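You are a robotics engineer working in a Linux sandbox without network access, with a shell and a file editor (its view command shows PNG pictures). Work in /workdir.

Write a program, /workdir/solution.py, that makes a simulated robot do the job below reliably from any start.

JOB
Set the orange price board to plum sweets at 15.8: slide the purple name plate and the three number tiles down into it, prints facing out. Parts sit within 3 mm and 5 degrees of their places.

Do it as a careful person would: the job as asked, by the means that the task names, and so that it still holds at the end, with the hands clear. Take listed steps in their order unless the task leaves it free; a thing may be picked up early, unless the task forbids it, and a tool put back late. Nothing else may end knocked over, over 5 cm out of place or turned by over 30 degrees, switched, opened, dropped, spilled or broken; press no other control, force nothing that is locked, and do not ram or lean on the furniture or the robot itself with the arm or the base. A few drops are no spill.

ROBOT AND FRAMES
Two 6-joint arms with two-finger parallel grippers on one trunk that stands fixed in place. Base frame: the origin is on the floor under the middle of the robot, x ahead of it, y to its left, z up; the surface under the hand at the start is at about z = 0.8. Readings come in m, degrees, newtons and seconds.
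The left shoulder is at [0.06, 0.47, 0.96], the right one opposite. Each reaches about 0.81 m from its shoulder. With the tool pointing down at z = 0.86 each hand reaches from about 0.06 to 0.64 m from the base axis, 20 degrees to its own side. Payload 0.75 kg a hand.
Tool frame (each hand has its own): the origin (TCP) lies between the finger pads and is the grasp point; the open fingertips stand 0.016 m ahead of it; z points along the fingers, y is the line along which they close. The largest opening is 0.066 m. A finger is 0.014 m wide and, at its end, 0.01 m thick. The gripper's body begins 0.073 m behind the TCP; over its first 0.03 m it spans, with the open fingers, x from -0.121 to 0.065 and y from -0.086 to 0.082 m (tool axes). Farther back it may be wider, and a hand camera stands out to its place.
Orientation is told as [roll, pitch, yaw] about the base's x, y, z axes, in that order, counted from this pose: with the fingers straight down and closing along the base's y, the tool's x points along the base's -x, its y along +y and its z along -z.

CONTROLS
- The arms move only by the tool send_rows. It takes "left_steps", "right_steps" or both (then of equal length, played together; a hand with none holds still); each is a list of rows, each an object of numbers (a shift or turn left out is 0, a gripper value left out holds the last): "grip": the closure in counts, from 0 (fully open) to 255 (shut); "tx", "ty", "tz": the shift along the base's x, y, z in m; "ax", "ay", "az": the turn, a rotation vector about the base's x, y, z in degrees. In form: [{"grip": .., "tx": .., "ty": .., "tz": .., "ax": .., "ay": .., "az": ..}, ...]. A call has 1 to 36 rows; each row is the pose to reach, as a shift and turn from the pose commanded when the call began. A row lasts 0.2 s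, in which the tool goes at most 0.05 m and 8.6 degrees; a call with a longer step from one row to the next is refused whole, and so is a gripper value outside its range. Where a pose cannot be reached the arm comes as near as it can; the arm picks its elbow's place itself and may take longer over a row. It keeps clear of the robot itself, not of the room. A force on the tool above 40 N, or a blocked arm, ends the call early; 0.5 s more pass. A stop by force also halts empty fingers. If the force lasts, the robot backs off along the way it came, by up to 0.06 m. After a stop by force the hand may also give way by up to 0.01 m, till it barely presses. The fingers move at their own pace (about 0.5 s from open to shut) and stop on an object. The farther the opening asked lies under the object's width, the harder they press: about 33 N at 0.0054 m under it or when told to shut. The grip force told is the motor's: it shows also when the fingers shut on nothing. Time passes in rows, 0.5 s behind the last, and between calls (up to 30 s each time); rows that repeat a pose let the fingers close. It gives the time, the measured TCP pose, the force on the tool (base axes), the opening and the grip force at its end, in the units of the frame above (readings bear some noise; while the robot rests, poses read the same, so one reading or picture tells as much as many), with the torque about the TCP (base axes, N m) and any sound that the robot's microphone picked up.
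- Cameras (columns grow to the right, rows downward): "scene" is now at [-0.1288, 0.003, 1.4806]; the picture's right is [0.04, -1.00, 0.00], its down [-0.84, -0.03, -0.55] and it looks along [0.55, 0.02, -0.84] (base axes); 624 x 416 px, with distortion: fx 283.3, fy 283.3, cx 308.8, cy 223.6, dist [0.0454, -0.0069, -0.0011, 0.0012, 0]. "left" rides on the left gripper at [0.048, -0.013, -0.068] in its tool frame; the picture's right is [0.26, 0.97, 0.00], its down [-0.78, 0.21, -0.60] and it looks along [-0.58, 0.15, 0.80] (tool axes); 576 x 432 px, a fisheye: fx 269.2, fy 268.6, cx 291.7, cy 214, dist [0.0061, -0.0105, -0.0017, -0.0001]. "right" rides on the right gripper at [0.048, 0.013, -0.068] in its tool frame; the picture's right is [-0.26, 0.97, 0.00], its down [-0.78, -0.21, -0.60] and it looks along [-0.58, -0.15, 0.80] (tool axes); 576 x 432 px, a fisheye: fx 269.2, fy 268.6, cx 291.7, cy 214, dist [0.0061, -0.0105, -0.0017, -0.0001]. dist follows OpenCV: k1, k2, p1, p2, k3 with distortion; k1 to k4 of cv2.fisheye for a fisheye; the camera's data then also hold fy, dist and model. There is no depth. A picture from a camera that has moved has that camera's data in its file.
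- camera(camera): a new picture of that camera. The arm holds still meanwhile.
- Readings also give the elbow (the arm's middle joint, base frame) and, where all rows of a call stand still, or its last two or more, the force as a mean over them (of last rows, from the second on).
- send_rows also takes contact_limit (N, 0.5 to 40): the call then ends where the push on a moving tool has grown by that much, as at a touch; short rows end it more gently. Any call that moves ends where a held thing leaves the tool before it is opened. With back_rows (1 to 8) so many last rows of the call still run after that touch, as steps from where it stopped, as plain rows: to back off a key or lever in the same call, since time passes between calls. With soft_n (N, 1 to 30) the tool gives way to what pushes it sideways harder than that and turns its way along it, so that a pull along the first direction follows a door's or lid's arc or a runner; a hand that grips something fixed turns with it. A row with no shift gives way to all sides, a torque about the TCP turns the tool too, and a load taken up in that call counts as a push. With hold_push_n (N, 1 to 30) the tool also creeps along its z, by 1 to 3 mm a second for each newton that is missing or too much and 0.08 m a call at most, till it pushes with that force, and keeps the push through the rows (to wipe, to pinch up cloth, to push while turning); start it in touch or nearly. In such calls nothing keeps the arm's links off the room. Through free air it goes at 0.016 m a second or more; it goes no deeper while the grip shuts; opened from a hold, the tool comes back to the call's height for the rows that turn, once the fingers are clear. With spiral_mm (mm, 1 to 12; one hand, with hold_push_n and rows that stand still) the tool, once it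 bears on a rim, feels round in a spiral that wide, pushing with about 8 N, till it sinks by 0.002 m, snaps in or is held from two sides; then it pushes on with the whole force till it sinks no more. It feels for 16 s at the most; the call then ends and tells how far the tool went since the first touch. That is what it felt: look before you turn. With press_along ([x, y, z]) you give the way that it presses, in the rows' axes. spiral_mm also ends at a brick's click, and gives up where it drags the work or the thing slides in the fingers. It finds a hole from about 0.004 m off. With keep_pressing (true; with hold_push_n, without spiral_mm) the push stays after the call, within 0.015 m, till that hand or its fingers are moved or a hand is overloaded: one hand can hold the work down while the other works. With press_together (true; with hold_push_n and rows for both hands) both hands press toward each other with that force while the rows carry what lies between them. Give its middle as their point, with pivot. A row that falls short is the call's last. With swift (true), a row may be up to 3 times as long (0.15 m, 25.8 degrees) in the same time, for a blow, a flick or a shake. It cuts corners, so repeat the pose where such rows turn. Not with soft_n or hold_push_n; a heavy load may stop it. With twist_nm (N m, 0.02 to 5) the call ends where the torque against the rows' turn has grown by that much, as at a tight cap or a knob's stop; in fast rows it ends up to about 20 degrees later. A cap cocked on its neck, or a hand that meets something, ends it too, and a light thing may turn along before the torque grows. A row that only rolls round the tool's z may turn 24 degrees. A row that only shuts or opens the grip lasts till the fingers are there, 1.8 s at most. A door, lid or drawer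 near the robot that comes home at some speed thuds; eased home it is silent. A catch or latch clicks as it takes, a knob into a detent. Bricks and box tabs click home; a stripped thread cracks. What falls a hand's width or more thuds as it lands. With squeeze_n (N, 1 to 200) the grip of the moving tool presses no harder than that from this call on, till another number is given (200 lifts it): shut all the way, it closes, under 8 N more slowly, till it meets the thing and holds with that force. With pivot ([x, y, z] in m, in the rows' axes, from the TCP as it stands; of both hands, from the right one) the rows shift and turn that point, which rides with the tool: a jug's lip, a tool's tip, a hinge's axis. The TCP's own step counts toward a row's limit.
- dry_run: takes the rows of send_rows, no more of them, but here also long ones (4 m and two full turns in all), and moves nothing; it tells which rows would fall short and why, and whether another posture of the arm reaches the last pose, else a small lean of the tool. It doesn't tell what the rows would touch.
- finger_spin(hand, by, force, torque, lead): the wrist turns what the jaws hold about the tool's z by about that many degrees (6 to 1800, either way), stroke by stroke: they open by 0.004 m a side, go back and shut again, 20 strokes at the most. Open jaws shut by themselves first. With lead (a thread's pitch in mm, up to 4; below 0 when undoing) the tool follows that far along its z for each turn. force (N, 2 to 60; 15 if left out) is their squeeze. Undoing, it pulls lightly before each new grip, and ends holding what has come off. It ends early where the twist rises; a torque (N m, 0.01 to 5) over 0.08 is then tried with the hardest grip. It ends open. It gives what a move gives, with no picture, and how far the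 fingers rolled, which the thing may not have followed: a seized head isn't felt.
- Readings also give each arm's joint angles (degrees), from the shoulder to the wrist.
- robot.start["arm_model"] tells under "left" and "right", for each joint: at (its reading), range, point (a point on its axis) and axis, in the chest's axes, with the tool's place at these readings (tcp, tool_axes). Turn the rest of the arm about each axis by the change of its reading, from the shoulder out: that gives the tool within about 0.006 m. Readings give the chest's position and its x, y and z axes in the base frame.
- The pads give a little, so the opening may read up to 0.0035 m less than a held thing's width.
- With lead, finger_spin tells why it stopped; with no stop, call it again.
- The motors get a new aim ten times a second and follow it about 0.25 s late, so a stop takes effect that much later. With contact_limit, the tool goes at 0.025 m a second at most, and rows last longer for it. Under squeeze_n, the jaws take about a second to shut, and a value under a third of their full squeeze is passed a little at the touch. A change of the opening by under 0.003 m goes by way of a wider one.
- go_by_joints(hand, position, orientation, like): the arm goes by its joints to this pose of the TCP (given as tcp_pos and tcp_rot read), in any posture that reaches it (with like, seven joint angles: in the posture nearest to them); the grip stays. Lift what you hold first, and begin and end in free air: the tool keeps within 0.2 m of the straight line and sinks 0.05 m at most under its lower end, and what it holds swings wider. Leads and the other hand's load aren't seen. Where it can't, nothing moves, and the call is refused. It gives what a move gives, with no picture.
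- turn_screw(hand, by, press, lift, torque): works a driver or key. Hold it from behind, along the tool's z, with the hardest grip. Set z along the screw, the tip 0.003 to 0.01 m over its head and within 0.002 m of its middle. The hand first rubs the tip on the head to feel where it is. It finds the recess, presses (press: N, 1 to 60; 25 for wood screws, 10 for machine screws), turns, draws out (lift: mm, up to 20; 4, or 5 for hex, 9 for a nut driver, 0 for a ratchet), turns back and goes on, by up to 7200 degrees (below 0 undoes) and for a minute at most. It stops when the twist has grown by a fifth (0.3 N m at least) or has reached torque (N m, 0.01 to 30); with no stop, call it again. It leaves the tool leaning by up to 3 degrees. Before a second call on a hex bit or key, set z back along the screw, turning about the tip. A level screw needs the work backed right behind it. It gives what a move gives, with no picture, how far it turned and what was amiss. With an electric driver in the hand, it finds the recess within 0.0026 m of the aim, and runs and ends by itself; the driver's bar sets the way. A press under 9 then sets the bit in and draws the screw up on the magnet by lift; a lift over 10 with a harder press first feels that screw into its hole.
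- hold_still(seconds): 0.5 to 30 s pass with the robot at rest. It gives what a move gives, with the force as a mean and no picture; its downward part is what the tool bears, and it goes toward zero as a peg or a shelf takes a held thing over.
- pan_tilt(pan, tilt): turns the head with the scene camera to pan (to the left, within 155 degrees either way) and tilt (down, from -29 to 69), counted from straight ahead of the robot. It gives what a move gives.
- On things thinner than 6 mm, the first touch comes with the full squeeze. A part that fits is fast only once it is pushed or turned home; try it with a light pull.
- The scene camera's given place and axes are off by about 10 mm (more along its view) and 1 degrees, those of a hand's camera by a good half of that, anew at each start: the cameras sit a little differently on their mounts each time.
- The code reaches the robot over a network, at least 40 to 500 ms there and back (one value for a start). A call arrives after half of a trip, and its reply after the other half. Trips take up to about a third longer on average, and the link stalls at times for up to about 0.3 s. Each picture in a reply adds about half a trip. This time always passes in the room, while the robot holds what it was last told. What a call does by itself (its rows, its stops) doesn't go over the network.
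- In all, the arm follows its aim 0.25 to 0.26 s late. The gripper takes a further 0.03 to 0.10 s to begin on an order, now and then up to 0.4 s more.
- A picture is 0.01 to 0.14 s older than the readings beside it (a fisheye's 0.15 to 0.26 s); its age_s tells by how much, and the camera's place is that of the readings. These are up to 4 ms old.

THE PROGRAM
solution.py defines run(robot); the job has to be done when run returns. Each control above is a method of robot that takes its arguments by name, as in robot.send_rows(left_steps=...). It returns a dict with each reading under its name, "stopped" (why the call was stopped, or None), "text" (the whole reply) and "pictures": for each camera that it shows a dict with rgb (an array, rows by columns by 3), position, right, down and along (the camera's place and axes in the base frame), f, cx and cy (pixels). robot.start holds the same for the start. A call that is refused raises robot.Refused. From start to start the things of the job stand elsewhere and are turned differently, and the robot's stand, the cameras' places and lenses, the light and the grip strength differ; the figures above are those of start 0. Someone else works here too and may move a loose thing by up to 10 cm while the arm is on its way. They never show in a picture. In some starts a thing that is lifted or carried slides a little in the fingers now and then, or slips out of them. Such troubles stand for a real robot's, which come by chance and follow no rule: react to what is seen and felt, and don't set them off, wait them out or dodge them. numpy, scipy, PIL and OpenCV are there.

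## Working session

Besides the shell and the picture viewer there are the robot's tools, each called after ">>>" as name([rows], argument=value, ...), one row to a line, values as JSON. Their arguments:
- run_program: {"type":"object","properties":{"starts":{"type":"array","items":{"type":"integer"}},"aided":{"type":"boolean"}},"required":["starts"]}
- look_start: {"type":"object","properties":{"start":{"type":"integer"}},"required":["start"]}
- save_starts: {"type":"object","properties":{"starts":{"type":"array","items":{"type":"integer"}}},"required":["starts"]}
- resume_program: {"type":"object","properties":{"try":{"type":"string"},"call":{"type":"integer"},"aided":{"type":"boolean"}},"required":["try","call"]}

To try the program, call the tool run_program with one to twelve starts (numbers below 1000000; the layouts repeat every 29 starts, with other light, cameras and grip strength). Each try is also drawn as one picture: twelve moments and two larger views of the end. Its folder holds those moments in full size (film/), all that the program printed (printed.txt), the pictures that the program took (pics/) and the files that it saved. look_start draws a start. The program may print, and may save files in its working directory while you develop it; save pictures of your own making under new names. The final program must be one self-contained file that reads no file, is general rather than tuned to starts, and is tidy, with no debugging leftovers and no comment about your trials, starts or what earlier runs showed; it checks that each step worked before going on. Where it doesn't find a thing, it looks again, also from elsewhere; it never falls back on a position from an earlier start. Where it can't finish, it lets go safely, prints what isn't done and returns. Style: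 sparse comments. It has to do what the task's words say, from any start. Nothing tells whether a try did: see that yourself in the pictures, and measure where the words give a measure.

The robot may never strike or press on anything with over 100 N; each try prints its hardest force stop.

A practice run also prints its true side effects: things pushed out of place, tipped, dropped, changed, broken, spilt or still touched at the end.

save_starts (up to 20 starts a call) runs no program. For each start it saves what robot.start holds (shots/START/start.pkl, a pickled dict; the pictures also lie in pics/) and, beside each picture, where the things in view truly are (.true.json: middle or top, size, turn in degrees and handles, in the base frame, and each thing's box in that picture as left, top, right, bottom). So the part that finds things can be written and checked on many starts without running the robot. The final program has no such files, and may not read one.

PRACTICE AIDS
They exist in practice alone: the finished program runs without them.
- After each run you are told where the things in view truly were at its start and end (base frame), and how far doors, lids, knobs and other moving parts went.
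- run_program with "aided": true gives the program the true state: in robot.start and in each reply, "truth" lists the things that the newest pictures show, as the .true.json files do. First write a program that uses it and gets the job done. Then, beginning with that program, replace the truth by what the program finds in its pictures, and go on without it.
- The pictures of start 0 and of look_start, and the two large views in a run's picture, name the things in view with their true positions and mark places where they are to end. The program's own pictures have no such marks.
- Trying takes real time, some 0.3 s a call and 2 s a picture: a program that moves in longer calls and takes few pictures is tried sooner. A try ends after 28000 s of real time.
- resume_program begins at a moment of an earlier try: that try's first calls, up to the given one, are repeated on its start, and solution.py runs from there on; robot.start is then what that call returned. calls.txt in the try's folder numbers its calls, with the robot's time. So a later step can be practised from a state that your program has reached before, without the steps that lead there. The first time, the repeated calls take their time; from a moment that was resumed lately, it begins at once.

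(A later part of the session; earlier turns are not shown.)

>>> run_program(starts=[300,301,302,303,304,305,306,307,308,309,310,311])

```text
start 300: the program ran to its end; ended at 330 s after 169 calls; force stops 0; side effects: none; picture: runs/024_start300/film.png
truly, at the start (base frame, m): purple name plate middle [0.353, 0.101, 0.845], turned -92.0 degrees; number one tile middle [0.361, 0.173, 0.845], turned -92.0 degrees; number five tile middle [0.352, -0.03, 0.845], turned -92.0 degrees; number eight tile middle [0.366, 0.289, 0.845], turned -92.0 degrees; number two tile middle [0.354, 0.028, 0.845], turned -92.0 degrees; tile holder middle [0.358, 0.174, 0.808], turned -92.0 degrees; number three tile middle [0.363, 0.231, 0.845], turned -92.0 degrees; green name plate middle [0.364, 0.362, 0.845], turned -92.0 degrees; price board middle [0.445, 0.25, 0.833], turned -90.0 degrees; green tub lid middle [0.58, 0.08, 0.864], turned -90.0 degrees; green sweet middle [0.571, -0.036, 0.839], turned 54.0 degrees; green sweet middle [0.55, -0.087, 0.825], turned -1.0 degrees; green sweet middle [0.558, -0.109, 0.851], turned -124.0 degrees; green sweet middle [0.572, -0.054, 0.837], turned 171.0 degrees; green sweet middle [0.548, -0.145, 0.853], turned -168.0 degrees; green sweet middle [0.57, -0.059, 0.818], turned 98.0 degrees
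truly, at the end (base frame, m): purple name plate middle [0.445, 0.324, 0.854], turned -90.0 degrees; number one tile middle [0.445, 0.262, 0.854], turned -90.0 degrees; number five tile middle [0.445, 0.216, 0.854], turned -90.0 degrees; number eight tile middle [0.445, 0.16, 0.854], turned -91.0 degrees; number three tile middle [0.363, 0.231, 0.845], turned -93.0 degrees; green name plate middle [0.363, 0.362, 0.845], turned -93.0 degrees; price board middle [0.445, 0.25, 0.833], turned -90.0 degrees; tile holder middle [0.358, 0.174, 0.808], turned -93.0 degrees; number two tile middle [0.355, 0.028, 0.845], turned -93.0 degrees; green tub lid middle [0.58, 0.08, 0.864], turned -90.0 degrees; tub with the green lid middle [0.58, 0.08, 0.833], turned -90.0 degrees; sweet scoop middle [0.65, 0.215, 0.821], turned 2.0 degrees; tongs middle [0.676, 0.339, 0.815], turned 0.0 degrees; green sweet middle [0.571, -0.036, 0.839], turned 54.0 degrees; green sweet middle [0.547, -0.259, 0.842], turned -11.0 degrees; green sweet middle [0.546, -0.3, 0.817], turned -1.0 degrees
truly, parts that move: top drawer slides from 0 (shut) to 695 (open) mm: 0 at the start, 0 to 0 on the way, 0 at the end; spray bottle trigger turns from 0 (shut) to 20 (open) degrees: -0 at the start, -0 to -0 on the way, -0 at the end; second drawer slides from 0 (shut) to 695 (open) mm: 0 at the start, 0 to 0 on the way, 0 at the end

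start 301: the program ran to its end; ended at 322 s after 153 calls; force stops 0; side effects: none; picture: runs/024_start301/film.png
truly, at the start (base frame, m): purple name plate middle [0.311, 0.186, 0.845], turned -88.0 degrees; number one tile middle [0.313, 0.259, 0.845], turned -88.0 degrees; number five tile middle [0.32, 0.055, 0.845], turned -88.0 degrees; number eight tile middle [0.31, 0.375, 0.845], turned -88.0 degrees; green name plate middle [0.304, 0.448, 0.845], turned -88.0 degrees; number three tile middle [0.312, 0.317, 0.845], turned -88.0 degrees; price board middle [0.395, 0.35, 0.833], turned -90.0 degrees; tile holder middle [0.311, 0.259, 0.808], turned -88.0 degrees; green sweet middle [0.543, -0.203, 0.844], turned 0.0 degrees; green sweet middle [0.496, -0.2, 0.817], turned -1.0 degrees; green sweet middle [0.524, -0.2, 0.83], turned 168.0 degrees; green sweet middle [0.522, -0.202, 0.816], turned 17.0 degrees; green sweet middle [0.563, -0.218, 0.813], turned 82.0 degrees; green sweet middle [0.497, -0.159, 0.842], turned -11.0 degrees; green sweet middle [0.555, -0.16, 0.856], turned -175.0 degrees; green sweet middle [0.584, -0.174, 0.86], turned 130.0 degrees
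truly, at the end (base frame, m): purple name plate middle [0.395, 0.424, 0.854], turned -90.0 degrees; number one tile middle [0.395, 0.362, 0.854], turned -90.0 degrees; number five tile middle [0.395, 0.315, 0.854], turned -90.0 degrees; number eight tile middle [0.395, 0.26, 0.854], turned -90.0 degrees; number three tile middle [0.31, 0.317, 0.845], turned -89.0 degrees; green name plate middle [0.302, 0.448, 0.845], turned -89.0 degrees; price board middle [0.395, 0.35, 0.833], turned -90.0 degrees; tile holder middle [0.309, 0.259, 0.808], turned -89.0 degrees; number two tile middle [0.316, 0.113, 0.845], turned -89.0 degrees; green tub lid middle [0.53, 0.18, 0.864], turned -90.0 degrees; tub with the green lid middle [0.53, 0.18, 0.833], turned -90.0 degrees; sweet scoop middle [0.6, 0.315, 0.821], turned 2.0 degrees; tongs middle [0.626, 0.44, 0.815], turned 0.0 degrees; green sweet middle [0.521, 0.064, 0.839], turned 54.0 degrees; green sweet middle [0.549, 0.078, 0.829], turned 179.0 degrees; green sweet middle [0.522, 0.046, 0.837], turned 171.0 degrees
truly, parts that move: spray bottle trigger turns from 0 (shut) to 20 (open) degrees: -0 at the start, -0 to -0 on the way, -0 at the end

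start 302: the program ran to its end; ended at 298 s after 162 calls; force stops 0; side effects: none; picture: runs/024_start302/film.png
truly, at the start (base frame, m): purple name plate middle [0.28, 0.127, 0.845], turned -83.0 degrees; number one tile middle [0.276, 0.2, 0.845], turned -83.0 degrees; number five tile middle [0.299, -0.003, 0.845], turned -83.0 degrees; number eight tile middle [0.262, 0.315, 0.845], turned -83.0 degrees; green name plate middle [0.25, 0.387, 0.845], turned -83.0 degrees; price board middle [0.395, 0.3, 0.833], turned -90.0 degrees; green sweet middle [0.543, -0.253, 0.844], turned 0.0 degrees; number three tile middle [0.269, 0.257, 0.845], turned -83.0 degrees; green sweet middle [0.496, -0.25, 0.817], turned -1.0 degrees; green sweet middle [0.524, -0.25, 0.83], turned 168.0 degrees; green sweet middle [0.522, -0.252, 0.816], turned 17.0 degrees; green sweet middle [0.497, -0.209, 0.842], turned -11.0 degrees; green sweet middle [0.555, -0.21, 0.856], turned -175.0 degrees; green sweet middle [0.584, -0.224, 0.86], turned 130.0 degrees; green sweet middle [0.549, -0.197, 0.865], turned 102.0 degrees; green sweet middle [0.592, -0.238, 0.845], turned -47.0 degrees
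truly, at the end (base frame, m): purple name plate middle [0.395, 0.374, 0.854], turned -90.0 degrees; number one tile middle [0.395, 0.313, 0.854], turned -90.0 degrees; number five tile middle [0.395, 0.266, 0.854], turned -90.0 degrees; number eight tile middle [0.395, 0.21, 0.854], turned -90.0 degrees; number three tile middle [0.269, 0.257, 0.845], turned -84.0 degrees; green name plate middle [0.249, 0.387, 0.845], turned -84.0 degrees; price board middle [0.395, 0.3, 0.833], turned -90.0 degrees; tile holder middle [0.272, 0.199, 0.808], turned -84.0 degrees; green tub lid middle [0.53, 0.13, 0.864], turned -90.0 degrees; number two tile middle [0.292, 0.055, 0.845], turned -84.0 degrees; tub with the green lid middle [0.53, 0.13, 0.833], turned -90.0 degrees; sweet scoop middle [0.6, 0.265, 0.821], turned 2.0 degrees; tongs middle [0.626, 0.39, 0.815], turned 0.0 degrees; green sweet middle [0.496, -0.25, 0.817], turned -1.0 degrees; green sweet middle [0.497, -0.209, 0.842], turned -11.0 degrees; green sweet middle [0.524, -0.25, 0.83], turned 168.0 degrees
truly, parts that move: spray bottle trigger turns from 0 (shut) to 20 (open) degrees: -0 at the start, -0 to -0 on the way, -0 at the end

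start 303: the program ran to its end; ended at 304 s after 161 calls; force stops 0; side effects: none; picture: runs/024_start303/film.png
truly, at the start (base frame, m): purple name plate middle [0.398, 0.122, 0.845], turned -89.0 degrees; number one tile middle [0.401, 0.196, 0.845], turned -89.0 degrees; number five tile middle [0.403, -0.008, 0.845], turned -89.0 degrees; number eight tile middle [0.4, 0.312, 0.845], turned -89.0 degrees; green name plate middle [0.395, 0.384, 0.845], turned -89.0 degrees; number two tile middle [0.403, 0.05, 0.845], turned -89.0 degrees; number three tile middle [0.401, 0.254, 0.845], turned -89.0 degrees; price board middle [0.495, 0.25, 0.833], turned -90.0 degrees; tile holder middle [0.399, 0.196, 0.808], turned -89.0 degrees; green sweet middle [0.598, -0.145, 0.853], turned -168.0 degrees; green sweet middle [0.608, -0.109, 0.851], turned -124.0 degrees; green sweet middle [0.6, -0.087, 0.825], turned -1.0 degrees; green sweet middle [0.621, -0.036, 0.839], turned 54.0 degrees; green sweet middle [0.622, -0.054, 0.837], turned 171.0 degrees; green tub lid middle [0.63, 0.08, 0.864], turned -90.0 degrees; green sweet middle [0.608, -0.166, 0.838], turned -167.0 degrees
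truly, at the end (base frame, m): purple name plate middle [0.495, 0.324, 0.854], turned -90.0 degrees; number one tile middle [0.496, 0.263, 0.854], turned -90.0 degrees; number five tile middle [0.495, 0.215, 0.854], turned -90.0 degrees; number eight tile middle [0.495, 0.16, 0.854], turned -90.0 degrees; number three tile middle [0.387, 0.254, 0.845], turned -89.0 degrees; price board middle [0.495, 0.25, 0.833], turned -90.0 degrees; green name plate middle [0.392, 0.384, 0.845], turned -89.0 degrees; tile holder middle [0.392, 0.196, 0.808], turned -89.0 degrees; number two tile middle [0.39, 0.049, 0.845], turned -89.0 degrees; green tub lid middle [0.63, 0.08, 0.864], turned -90.0 degrees; tub with the green lid middle [0.63, 0.08, 0.833], turned -90.0 degrees; sweet scoop middle [0.7, 0.215, 0.821], turned 2.0 degrees; tongs middle [0.726, 0.339, 0.815], turned 0.0 degrees; green sweet middle [0.621, -0.036, 0.839], turned 54.0 degrees; top drawer middle [0.64, 0.298, 0.688], slid to 0.0 (shut 0.0, open 0.695); green sweet middle [0.649, -0.022, 0.829], turned 179.0 degrees
truly, parts that move: top drawer slides from 0 (shut) to 695 (open) mm: 0 at the start, 0 to 0 on the way, 0 at the end; spray bottle trigger turns from 0 (shut) to 20 (open) degrees: -0 at the start, -0 to -0 on the way, -0 at the end; second drawer slides from 0 (shut) to 695 (open) mm: 0 at the start, 0 to 0 on the way, 0 at the end

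start 304: the program ran to its end; ended at 307 s after 150 calls; force stops 0; side effects: none; picture: runs/024_start304/film.png
truly, at the start (base frame, m): purple name plate middle [0.317, 0.137, 0.845], turned -87.0 degrees; number one tile middle [0.317, 0.21, 0.845], turned -87.0 degrees; number five tile middle [0.329, 0.007, 0.845], turned -87.0 degrees; number eight tile middle [0.31, 0.326, 0.845], turned -87.0 degrees; green name plate middle [0.301, 0.399, 0.845], turned -87.0 degrees; number three tile middle [0.313, 0.268, 0.845], turned -87.0 degrees; green sweet middle [0.546, -0.3, 0.817], turned -1.0 degrees; green sweet middle [0.574, -0.3, 0.83], turned 168.0 degrees; green sweet middle [0.593, -0.303, 0.844], turned 0.0 degrees; green sweet middle [0.547, -0.259, 0.842], turned -11.0 degrees; green sweet middle [0.572, -0.302, 0.816], turned 17.0 degrees; price board middle [0.445, 0.25, 0.833], turned -90.0 degrees; green sweet middle [0.599, -0.247, 0.865], turned 102.0 degrees; green sweet middle [0.605, -0.26, 0.856], turned -175.0 degrees; green sweet middle [0.551, -0.216, 0.857], turned -176.0 degrees; green sweet middle [0.56, -0.238, 0.832], turned 52.0 degrees
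truly, at the end (base frame, m): purple name plate middle [0.446, 0.324, 0.854], turned -90.0 degrees; number one tile middle [0.445, 0.262, 0.854], turned -90.0 degrees; number five tile middle [0.445, 0.216, 0.854], turned -90.0 degrees; number eight tile middle [0.445, 0.16, 0.854], turned -90.0 degrees; number three tile middle [0.314, 0.268, 0.845], turned -87.0 degrees; price board middle [0.445, 0.25, 0.833], turned -90.0 degrees; tile holder middle [0.313, 0.21, 0.808], turned -87.0 degrees; green name plate middle [0.3, 0.399, 0.845], turned -87.0 degrees; number two tile middle [0.325, 0.064, 0.845], turned -87.0 degrees; green tub lid middle [0.58, 0.08, 0.864], turned -90.0 degrees; tub with the green lid middle [0.58, 0.08, 0.833], turned -90.0 degrees; sweet scoop middle [0.65, 0.215, 0.821], turned 2.0 degrees; tongs middle [0.676, 0.34, 0.815], turned 0.0 degrees; green sweet middle [0.571, -0.036, 0.839], turned 54.0 degrees; green sweet middle [0.547, -0.259, 0.842], turned -11.0 degrees; green sweet middle [0.546, -0.3, 0.817], turned -1.0 degrees
truly, parts that move: top drawer slides from 0 (shut) to 695 (open) mm: 0 at the start, 0 to 0 on the way, 0 at the end; spray bottle trigger turns from 0 (shut) to 20 (open) degrees: -0 at the start, -0 to -0 on the way, -0 at the end; second drawer slides from 0 (shut) to 695 (open) mm: 0 at the start, 0 to 0 on the way, 0 at the end

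start 305: the program ran to its end; ended at 349 s after 169 calls; force stops 0; side effects: none; picture: runs/024_start305/film.png
truly, at the start (base frame, m): purple name plate middle [0.388, 0.081, 0.845], turned -95.0 degrees; number one tile middle [0.399, 0.153, 0.845], turned -95.0 degrees; number five tile middle [0.381, -0.05, 0.845], turned -95.0 degrees; number eight tile middle [0.41, 0.269, 0.845], turned -95.0 degrees; number two tile middle [0.386, 0.008, 0.845], turned -95.0 degrees; green name plate middle [0.412, 0.342, 0.845], turned -95.0 degrees; tile holder middle [0.397, 0.153, 0.808], turned -95.0 degrees; number three tile middle [0.404, 0.211, 0.845], turned -95.0 degrees; price board middle [0.495, 0.25, 0.833], turned -90.0 degrees; green sweet middle [0.608, -0.109, 0.851], turned -124.0 degrees; green sweet middle [0.598, -0.145, 0.853], turned -168.0 degrees; green sweet middle [0.6, -0.087, 0.825], turned -1.0 degrees; green sweet middle [0.621, -0.036, 0.839], turned 54.0 degrees; green sweet middle [0.622, -0.054, 0.837], turned 171.0 degrees; green tub lid middle [0.63, 0.08, 0.864], turned -90.0 degrees; green sweet middle [0.62, -0.058, 0.818], turned 98.0 degrees
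truly, at the end (base frame, m): purple name plate middle [0.495, 0.324, 0.854], turned -90.0 degrees; number one tile middle [0.495, 0.263, 0.854], turned -90.0 degrees; number five tile middle [0.495, 0.216, 0.854], turned -90.0 degrees; number eight tile middle [0.495, 0.16, 0.854], turned -90.0 degrees; number three tile middle [0.405, 0.211, 0.845], turned -95.0 degrees; green name plate middle [0.412, 0.342, 0.845], turned -95.0 degrees; price board middle [0.495, 0.25, 0.833], turned -90.0 degrees; tile holder middle [0.397, 0.153, 0.808], turned -95.0 degrees; green tub lid middle [0.63, 0.08, 0.864], turned -90.0 degrees; number two tile middle [0.387, 0.008, 0.845], turned -95.0 degrees; tub with the green lid middle [0.63, 0.08, 0.833], turned -90.0 degrees; sweet scoop middle [0.7, 0.215, 0.821], turned 2.0 degrees; tongs middle [0.726, 0.34, 0.815], turned 0.0 degrees; green sweet middle [0.621, -0.036, 0.839], turned 54.0 degrees; green sweet middle [0.649, -0.022, 0.829], turned 179.0 degrees; top drawer middle [0.64, 0.298, 0.688], slid to 0.0 (shut 0.0, open 0.695)
truly, parts that move: spray bottle trigger turns from 0 (shut) to 20 (open) degrees: -0 at the start, -0 to -0 on the way, -0 at the end; top drawer slides from 0 (shut) to 695 (open) mm: 0 at the start, 0 to 0 on the way, 0 at the end; second drawer slides from 0 (shut) to 695 (open) mm: 0 at the start, 0 to 0 on the way, 0 at the end

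start 306: the program ran to its end; ended at 315 s after 155 calls; force stops 0; side effects: none; picture: runs/024_start306/film.png
truly, at the start (base frame, m): purple name plate middle [0.336, 0.144, 0.845], turned -82.0 degrees; number one tile middle [0.33, 0.217, 0.845], turned -82.0 degrees; number five tile middle [0.359, 0.015, 0.845], turned -82.0 degrees; number eight tile middle [0.313, 0.332, 0.845], turned -82.0 degrees; number two tile middle [0.351, 0.073, 0.845], turned -82.0 degrees; green name plate middle [0.298, 0.404, 0.845], turned -82.0 degrees; tile holder middle [0.328, 0.217, 0.808], turned -82.0 degrees; number three tile middle [0.321, 0.275, 0.845], turned -82.0 degrees; green tub lid middle [0.58, 0.08, 0.864], turned -90.0 degrees; green sweet middle [0.571, -0.036, 0.839], turned 54.0 degrees; green sweet middle [0.55, -0.087, 0.825], turned -1.0 degrees; green sweet middle [0.558, -0.109, 0.851], turned -124.0 degrees; green sweet middle [0.572, -0.054, 0.837], turned 171.0 degrees; green sweet middle [0.548, -0.145, 0.853], turned -168.0 degrees; price board middle [0.445, 0.25, 0.833], turned -90.0 degrees; green sweet middle [0.57, -0.059, 0.818], turned 98.0 degrees
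truly, at the end (base frame, m): purple name plate middle [0.445, 0.324, 0.854], turned -90.0 degrees; number one tile middle [0.445, 0.262, 0.854], turned -90.0 degrees; number five tile middle [0.445, 0.215, 0.854], turned -90.0 degrees; number eight tile middle [0.445, 0.161, 0.854], turned -90.0 degrees; number three tile middle [0.322, 0.275, 0.845], turned -82.0 degrees; price board middle [0.445, 0.25, 0.833], turned -90.0 degrees; tile holder middle [0.327, 0.217, 0.808], turned -82.0 degrees; green name plate middle [0.298, 0.404, 0.845], turned -82.0 degrees; number two tile middle [0.351, 0.073, 0.845], turned -82.0 degrees; green tub lid middle [0.58, 0.08, 0.864], turned -90.0 degrees; tub with the green lid middle [0.58, 0.08, 0.833], turned -90.0 degrees; sweet scoop middle [0.65, 0.215, 0.821], turned 2.0 degrees; tongs middle [0.676, 0.339, 0.815], turned 0.0 degrees; green sweet middle [0.571, -0.036, 0.839], turned 54.0 degrees; green sweet middle [0.547, -0.259, 0.842], turned -11.0 degrees; green sweet middle [0.546, -0.3, 0.817], turned -1.0 degrees
truly, parts that move: spray bottle trigger turns from 0 (shut) to 20 (open) degrees: -0 at the start, -0 to -0 on the way, -0 at the end; top drawer slides from 0 (shut) to 695 (open) mm: 0 at the start, 0 to 0 on the way, 0 at the end; second drawer slides from 0 (shut) to 695 (open) mm: 0 at the start, 0 to 0 on the way, 0 at the end

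start 307: the program ran to its end; ended at 346 s after 168 calls; force stops 0; side effects: none; picture: runs/024_start307/film.png
truly, at the start (base frame, m): purple name plate middle [0.286, 0.13, 0.845], turned -91.0 degrees; number one tile middle [0.292, 0.203, 0.845], turned -91.0 degrees; number five tile middle [0.288, -0.001, 0.845], turned -91.0 degrees; number eight tile middle [0.294, 0.319, 0.845], turned -91.0 degrees; green name plate middle [0.291, 0.392, 0.845], turned -91.0 degrees; number three tile middle [0.293, 0.261, 0.845], turned -91.0 degrees; price board middle [0.395, 0.3, 0.833], turned -90.0 degrees; green sweet middle [0.543, -0.253, 0.844], turned 0.0 degrees; green sweet middle [0.496, -0.25, 0.817], turned -1.0 degrees; green sweet middle [0.524, -0.25, 0.83], turned 168.0 degrees; tile holder middle [0.29, 0.203, 0.808], turned -91.0 degrees; green sweet middle [0.522, -0.252, 0.816], turned 17.0 degrees; green sweet middle [0.497, -0.209, 0.842], turned -11.0 degrees; green sweet middle [0.563, -0.268, 0.813], turned 82.0 degrees; green sweet middle [0.555, -0.21, 0.856], turned -175.0 degrees; green sweet middle [0.584, -0.224, 0.86], turned 130.0 degrees
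truly, at the end (base frame, m): purple name plate middle [0.395, 0.374, 0.854], turned -90.0 degrees; number one tile middle [0.395, 0.313, 0.854], turned -90.0 degrees; number five tile middle [0.395, 0.265, 0.854], turned -90.0 degrees; number eight tile middle [0.395, 0.21, 0.854], turned -90.0 degrees; number three tile middle [0.291, 0.261, 0.845], turned -92.0 degrees; green name plate middle [0.289, 0.392, 0.845], turned -92.0 degrees; price board middle [0.395, 0.3, 0.833], turned -90.0 degrees; tile holder middle [0.286, 0.203, 0.808], turned -92.0 degrees; green tub lid middle [0.53, 0.13, 0.864], turned -90.0 degrees; number two tile middle [0.285, 0.057, 0.845], turned -92.0 degrees; tub with the green lid middle [0.53, 0.13, 0.833], turned -90.0 degrees; sweet scoop middle [0.6, 0.265, 0.821], turned 2.0 degrees; tongs middle [0.626, 0.39, 0.815], turned 0.0 degrees; green sweet middle [0.496, -0.25, 0.817], turned -1.0 degrees; green sweet middle [0.521, 0.014, 0.839], turned 54.0 degrees; green sweet middle [0.497, -0.209, 0.842], turned -11.0 degrees
truly, parts that move: spray bottle trigger turns from 0 (shut) to 20 (open) degrees: -0 at the start, -0 to -0 on the way, -0 at the end

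start 308: the program ran to its end; ended at 343 s after 168 calls; force stops 0; side effects: none; picture: runs/024_start308/film.png
truly, at the start (base frame, m): purple name plate middle [0.324, 0.098, 0.845], turned -97.0 degrees; number one tile middle [0.337, 0.17, 0.845], turned -97.0 degrees; number five tile middle [0.312, -0.032, 0.845], turned -97.0 degrees; number eight tile middle [0.351, 0.285, 0.845], turned -97.0 degrees; green sweet middle [0.546, -0.3, 0.817], turned -1.0 degrees; green name plate middle [0.356, 0.358, 0.845], turned -97.0 degrees; number three tile middle [0.344, 0.228, 0.845], turned -97.0 degrees; green sweet middle [0.574, -0.3, 0.83], turned 168.0 degrees; green sweet middle [0.593, -0.303, 0.844], turned 0.0 degrees; green sweet middle [0.547, -0.259, 0.842], turned -11.0 degrees; green sweet middle [0.599, -0.247, 0.865], turned 102.0 degrees; green sweet middle [0.551, -0.216, 0.857], turned -176.0 degrees; green sweet middle [0.605, -0.26, 0.856], turned -175.0 degrees; green sweet middle [0.56, -0.238, 0.832], turned 52.0 degrees; green sweet middle [0.571, -0.228, 0.852], turned 19.0 degrees; green sweet middle [0.634, -0.274, 0.86], turned 130.0 degrees
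truly, at the end (base frame, m): purple name plate middle [0.445, 0.325, 0.854], turned -90.0 degrees; number one tile middle [0.445, 0.262, 0.854], turned -90.0 degrees; number five tile middle [0.445, 0.215, 0.854], turned -90.0 degrees; number eight tile middle [0.445, 0.161, 0.854], turned -90.0 degrees; number three tile middle [0.344, 0.228, 0.845], turned -97.0 degrees; green name plate middle [0.355, 0.359, 0.845], turned -97.0 degrees; price board middle [0.445, 0.25, 0.833], turned -90.0 degrees; tile holder middle [0.334, 0.171, 0.808], turned -97.0 degrees; number two tile middle [0.319, 0.025, 0.845], turned -97.0 degrees; green tub lid middle [0.58, 0.08, 0.864], turned -90.0 degrees; tub with the green lid middle [0.58, 0.08, 0.833], turned -90.0 degrees; sweet scoop middle [0.65, 0.215, 0.821], turned 2.0 degrees; tongs middle [0.676, 0.34, 0.815], turned 0.0 degrees; green sweet middle [0.571, -0.036, 0.839], turned 54.0 degrees; green sweet middle [0.547, -0.259, 0.842], turned -11.0 degrees; green sweet middle [0.546, -0.3, 0.817], turned -1.0 degrees
truly, parts that move: top drawer slides from 0 (shut) to 695 (open) mm: 0 at the start, 0 to 0 on the way, 0 at the end; spray bottle trigger turns from 0 (shut) to 20 (open) degrees: -0 at the start, -0 to -0 on the way, -0 at the end; second drawer slides from 0 (shut) to 695 (open) mm: 0 at the start, 0 to 0 on the way, 0 at the end

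start 309: the program ran to its end; ended at 315 s after 167 calls; force stops 0; side effects: none; picture: runs/024_start309/film.png
truly, at the start (base frame, m): purple name plate middle [0.333, 0.092, 0.845], turned -82.0 degrees; number one tile middle [0.327, 0.165, 0.845], turned -82.0 degrees; number five tile middle [0.357, -0.037, 0.845], turned -82.0 degrees; number eight tile middle [0.31, 0.279, 0.845], turned -82.0 degrees; number two tile middle [0.348, 0.02, 0.845], turned -82.0 degrees; tile holder middle [0.325, 0.164, 0.808], turned -82.0 degrees; green name plate middle [0.295, 0.351, 0.845], turned -82.0 degrees; number three tile middle [0.319, 0.222, 0.845], turned -82.0 degrees; price board middle [0.445, 0.25, 0.833], turned -90.0 degrees; green tub lid middle [0.58, 0.08, 0.864], turned -90.0 degrees; green sweet middle [0.571, -0.036, 0.839], turned 54.0 degrees; green sweet middle [0.55, -0.087, 0.825], turned -1.0 degrees; green sweet middle [0.558, -0.109, 0.851], turned -124.0 degrees; green sweet middle [0.572, -0.054, 0.837], turned 171.0 degrees; green sweet middle [0.548, -0.145, 0.853], turned -168.0 degrees; green sweet middle [0.57, -0.059, 0.818], turned 98.0 degrees
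truly, at the end (base frame, m): purple name plate middle [0.445, 0.324, 0.854], turned -90.0 degrees; number one tile middle [0.445, 0.263, 0.854], turned -90.0 degrees; number five tile middle [0.445, 0.216, 0.854], turned -90.0 degrees; number eight tile middle [0.445, 0.16, 0.854], turned -90.0 degrees; number three tile middle [0.319, 0.222, 0.845], turned -81.0 degrees; price board middle [0.445, 0.25, 0.833], turned -90.0 degrees; green name plate middle [0.291, 0.35, 0.845], turned -81.0 degrees; tile holder middle [0.323, 0.164, 0.808], turned -81.0 degrees; number two tile middle [0.349, 0.02, 0.845], turned -81.0 degrees; green tub lid middle [0.58, 0.08, 0.864], turned -90.0 degrees; tub with the green lid middle [0.58, 0.08, 0.833], turned -90.0 degrees; sweet scoop middle [0.65, 0.215, 0.821], turned 2.0 degrees; tongs middle [0.676, 0.339, 0.815], turned 0.0 degrees; green sweet middle [0.571, -0.036, 0.839], turned 54.0 degrees; green sweet middle [0.547, -0.259, 0.842], turned -11.0 degrees; green sweet middle [0.546, -0.3, 0.817], turned -1.0 degrees
truly, parts that move: top drawer slides from 0 (shut) to 695 (open) mm: 0 at the start, 0 to 0 on the way, 0 at the end; spray bottle trigger turns from 0 (shut) to 20 (open) degrees: -0 at the start, -0 to -0 on the way, -0 at the end; second drawer slides from 0 (shut) to 695 (open) mm: 0 at the start, 0 to 0 on the way, 0 at the end

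start 310: the program ran to its end; ended at 314 s after 162 calls; force stops 0; side effects: none; picture: runs/024_start310/film.png
truly, at the start (base frame, m): purple name plate middle [0.388, 0.118, 0.845], turned -90.0 degrees; number one tile middle [0.392, 0.191, 0.845], turned -90.0 degrees; number five tile middle [0.392, -0.013, 0.845], turned -90.0 degrees; number eight tile middle [0.392, 0.307, 0.845], turned -90.0 degrees; number two tile middle [0.392, 0.045, 0.845], turned -90.0 degrees; green name plate middle [0.388, 0.38, 0.845], turned -90.0 degrees; tile holder middle [0.39, 0.191, 0.808], turned -90.0 degrees; number three tile middle [0.392, 0.249, 0.845], turned -90.0 degrees; green sweet middle [0.608, -0.109, 0.851], turned -124.0 degrees; green sweet middle [0.6, -0.087, 0.825], turned -1.0 degrees; green sweet middle [0.621, -0.036, 0.839], turned 54.0 degrees; green sweet middle [0.598, -0.145, 0.853], turned -168.0 degrees; green sweet middle [0.622, -0.054, 0.837], turned 171.0 degrees; green tub lid middle [0.63, 0.08, 0.864], turned -90.0 degrees; green sweet middle [0.62, -0.059, 0.818], turned 98.0 degrees; green sweet middle [0.618, -0.124, 0.823], turned -60.0 degrees
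truly, at the end (base frame, m): purple name plate middle [0.495, 0.324, 0.854], turned -90.0 degrees; number one tile middle [0.495, 0.262, 0.854], turned -90.0 degrees; number five tile middle [0.495, 0.215, 0.854], turned -90.0 degrees; number eight tile middle [0.495, 0.16, 0.854], turned -91.0 degrees; number three tile middle [0.392, 0.249, 0.845], turned -90.0 degrees; price board middle [0.495, 0.25, 0.833], turned -90.0 degrees; green name plate middle [0.387, 0.38, 0.845], turned -90.0 degrees; tile holder middle [0.389, 0.191, 0.808], turned -90.0 degrees; number two tile middle [0.392, 0.045, 0.845], turned -90.0 degrees; green tub lid middle [0.63, 0.08, 0.864], turned -90.0 degrees; tub with the green lid middle [0.63, 0.08, 0.833], turned -90.0 degrees; sweet scoop middle [0.7, 0.215, 0.821], turned 2.0 degrees; tongs middle [0.726, 0.339, 0.815], turned 0.0 degrees; green sweet middle [0.621, -0.036, 0.839], turned 54.0 degrees; green sweet middle [0.649, -0.022, 0.829], turned 179.0 degrees; top drawer middle [0.64, 0.298, 0.688], slid to 0.0 (shut 0.0, open 0.695)
truly, parts that move: top drawer slides from 0 (shut) to 695 (open) mm: 0 at the start, 0 to 0 on the way, 0 at the end; spray bottle trigger turns from 0 (shut) to 20 (open) degrees: -0 at the start, -0 to -0 on the way, -0 at the end; second drawer slides from 0 (shut) to 695 (open) mm: 0 at the start, 0 to 0 on the way, 0 at the end

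start 311: the program ran to its end; ended at 385 s after 162 calls; force stops 0; side effects: none; picture: runs/024_start311/film.png
truly, at the start (base frame, m): purple name plate middle [0.344, 0.179, 0.845], turned -85.0 degrees; number one tile middle [0.342, 0.252, 0.845], turned -85.0 degrees; number five tile middle [0.36, 0.048, 0.845], turned -85.0 degrees; number eight tile middle [0.332, 0.367, 0.845], turned -85.0 degrees; green name plate middle [0.322, 0.44, 0.845], turned -85.0 degrees; number three tile middle [0.337, 0.31, 0.845], turned -85.0 degrees; price board middle [0.445, 0.25, 0.833], turned -90.0 degrees; tile holder middle [0.34, 0.252, 0.808], turned -85.0 degrees; green sweet middle [0.546, -0.3, 0.817], turned -1.0 degrees; green sweet middle [0.574, -0.3, 0.83], turned 168.0 degrees; green sweet middle [0.593, -0.303, 0.844], turned 0.0 degrees; green sweet middle [0.547, -0.259, 0.842], turned -11.0 degrees; green sweet middle [0.599, -0.247, 0.865], turned 102.0 degrees; green sweet middle [0.605, -0.26, 0.856], turned -175.0 degrees; green sweet middle [0.551, -0.216, 0.857], turned -176.0 degrees; green sweet middle [0.56, -0.238, 0.832], turned 52.0 degrees
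truly, at the end (base frame, m): purple name plate middle [0.445, 0.325, 0.854], turned -90.0 degrees; number one tile middle [0.446, 0.262, 0.854], turned -90.0 degrees; number five tile middle [0.445, 0.216, 0.854], turned -90.0 degrees; number eight tile middle [0.445, 0.161, 0.854], turned -90.0 degrees; number three tile middle [0.337, 0.309, 0.845], turned -85.0 degrees; price board middle [0.445, 0.25, 0.833], turned -90.0 degrees; tile holder middle [0.339, 0.251, 0.808], turned -85.0 degrees; number two tile middle [0.354, 0.106, 0.845], turned -85.0 degrees; green name plate middle [0.321, 0.44, 0.845], turned -85.0 degrees; green tub lid middle [0.58, 0.08, 0.864], turned -90.0 degrees; tub with the green lid middle [0.58, 0.08, 0.833], turned -90.0 degrees; sweet scoop middle [0.65, 0.215, 0.821], turned 2.0 degrees; tongs middle [0.676, 0.34, 0.815], turned 0.0 degrees; green sweet middle [0.571, -0.036, 0.839], turned 54.0 degrees; green sweet middle [0.547, -0.259, 0.842], turned -11.0 degrees; green sweet middle [0.546, -0.3, 0.817], turned -1.0 degrees
truly, parts that move: spray bottle trigger turns from 0 (shut) to 20 (open) degrees: -0 at the start, -0 to -0 on the way, -0 at the end; top drawer slides from 0 (shut) to 695 (open) mm: 0 at the start, 0 to 0 on the way, 0 at the end; second drawer slides from 0 (shut) to 695 (open) mm: 0 at the start, 0 to 0 on the way, 0 at the end
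```

```bash
cd /workdir; for d in runs/024_start*; do echo "$d: $(cat $d/printed.txt | tr '\n' '|')"; done; ls runs/024_start303/pics | head -80 | tr '\n' ' '; ls runs/024_start303/film; cat dev/show.py
```

```text
runs/024_start300: 
runs/024_start301: 
runs/024_start302: 
runs/024_start303: 
runs/024_start304: 
runs/024_start305: 
runs/024_start306: 
runs/024_start307: 
runs/024_start308: 
runs/024_start309: 
runs/024_start310: 
runs/024_start311: 
000_left.json 000_left.png 000_right.json 000_right.png 000_scene.json 000_scene.png 003_scene.json 003_scene.png 005_left.json 005_left.png 006_scene.json 006_scene.png 008_left.json 008_left.png 012_left.json 012_left.png 015_left.json 015_left.png 024_left.json 024_left.png 028_left.json 028_left.png 031_left.json 031_left.png 053_left.json 053_left.png 057_left.json 057_left.png 060_left.json 060_left.png 069_left.json 069_left.png 073_left.json 073_left.png 076_left.json 076_left.png 098_left.json 098_left.png 102_left.json 102_left.png 104_left.json 104_left.png 113_left.json 113_left.png 117_left.json 117_left.png 119_left.json 119_left.png 125_left.json 125_left.png 127_left.json 127_left.png 148_left.json 148_left.png 152_left.json 152_left.png 154_left.json 154_left.png 162_left.json 162_left.png 166_left.json 166_left.png 168_left.json 168_left.png 189_left.json 189_left.png 192_left.json 192_left.png 00_0s.png
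01_27s.png
02_46s.png
03_63s.png
04_81s.png
05_99s.png
06_125s.png
07_151s.png
08_182s.png
09_216s.png
10_260s.png
11_304s.png
exec(open('/workdir/dev/lib.py').read())
d=run_dir(sys.argv[1])
log=load_log(d);fits=pickle.load(open(sys.argv[5] if len(sys.argv)>5 else d+'/fits.pkl','rb'))
ids=[i for i,l in enumerate(log) if l[0]=='camera' and 'left' in l[2]['pictures']] if sys.argv[2]=='all' else eval(sys.argv[2]+',')
bx=eval(sys.argv[3]) if len(sys.argv)>3 else (140,0,460,220);sc=float(sys.argv[4]) if len(sys.argv)>4 else 1.5
ims=[]
for i in ids:
    im,dots=canvas(list(log[i][2]['pictures'].values())[0],bx,sc,.8)
    for j,n,uv,ok in fits:
        if j==i: dots(uv,(0,0,255) if not ok else (0,255,0) if n in('board','holder','fingers') else (255,0,255),.8)
    ims.append(im)
mont(ims,min(len(ims),max(1,int(2000//ims[0].shape[1]))),'/tmp/m1.png',labels=list(ids),rgb=False)
```

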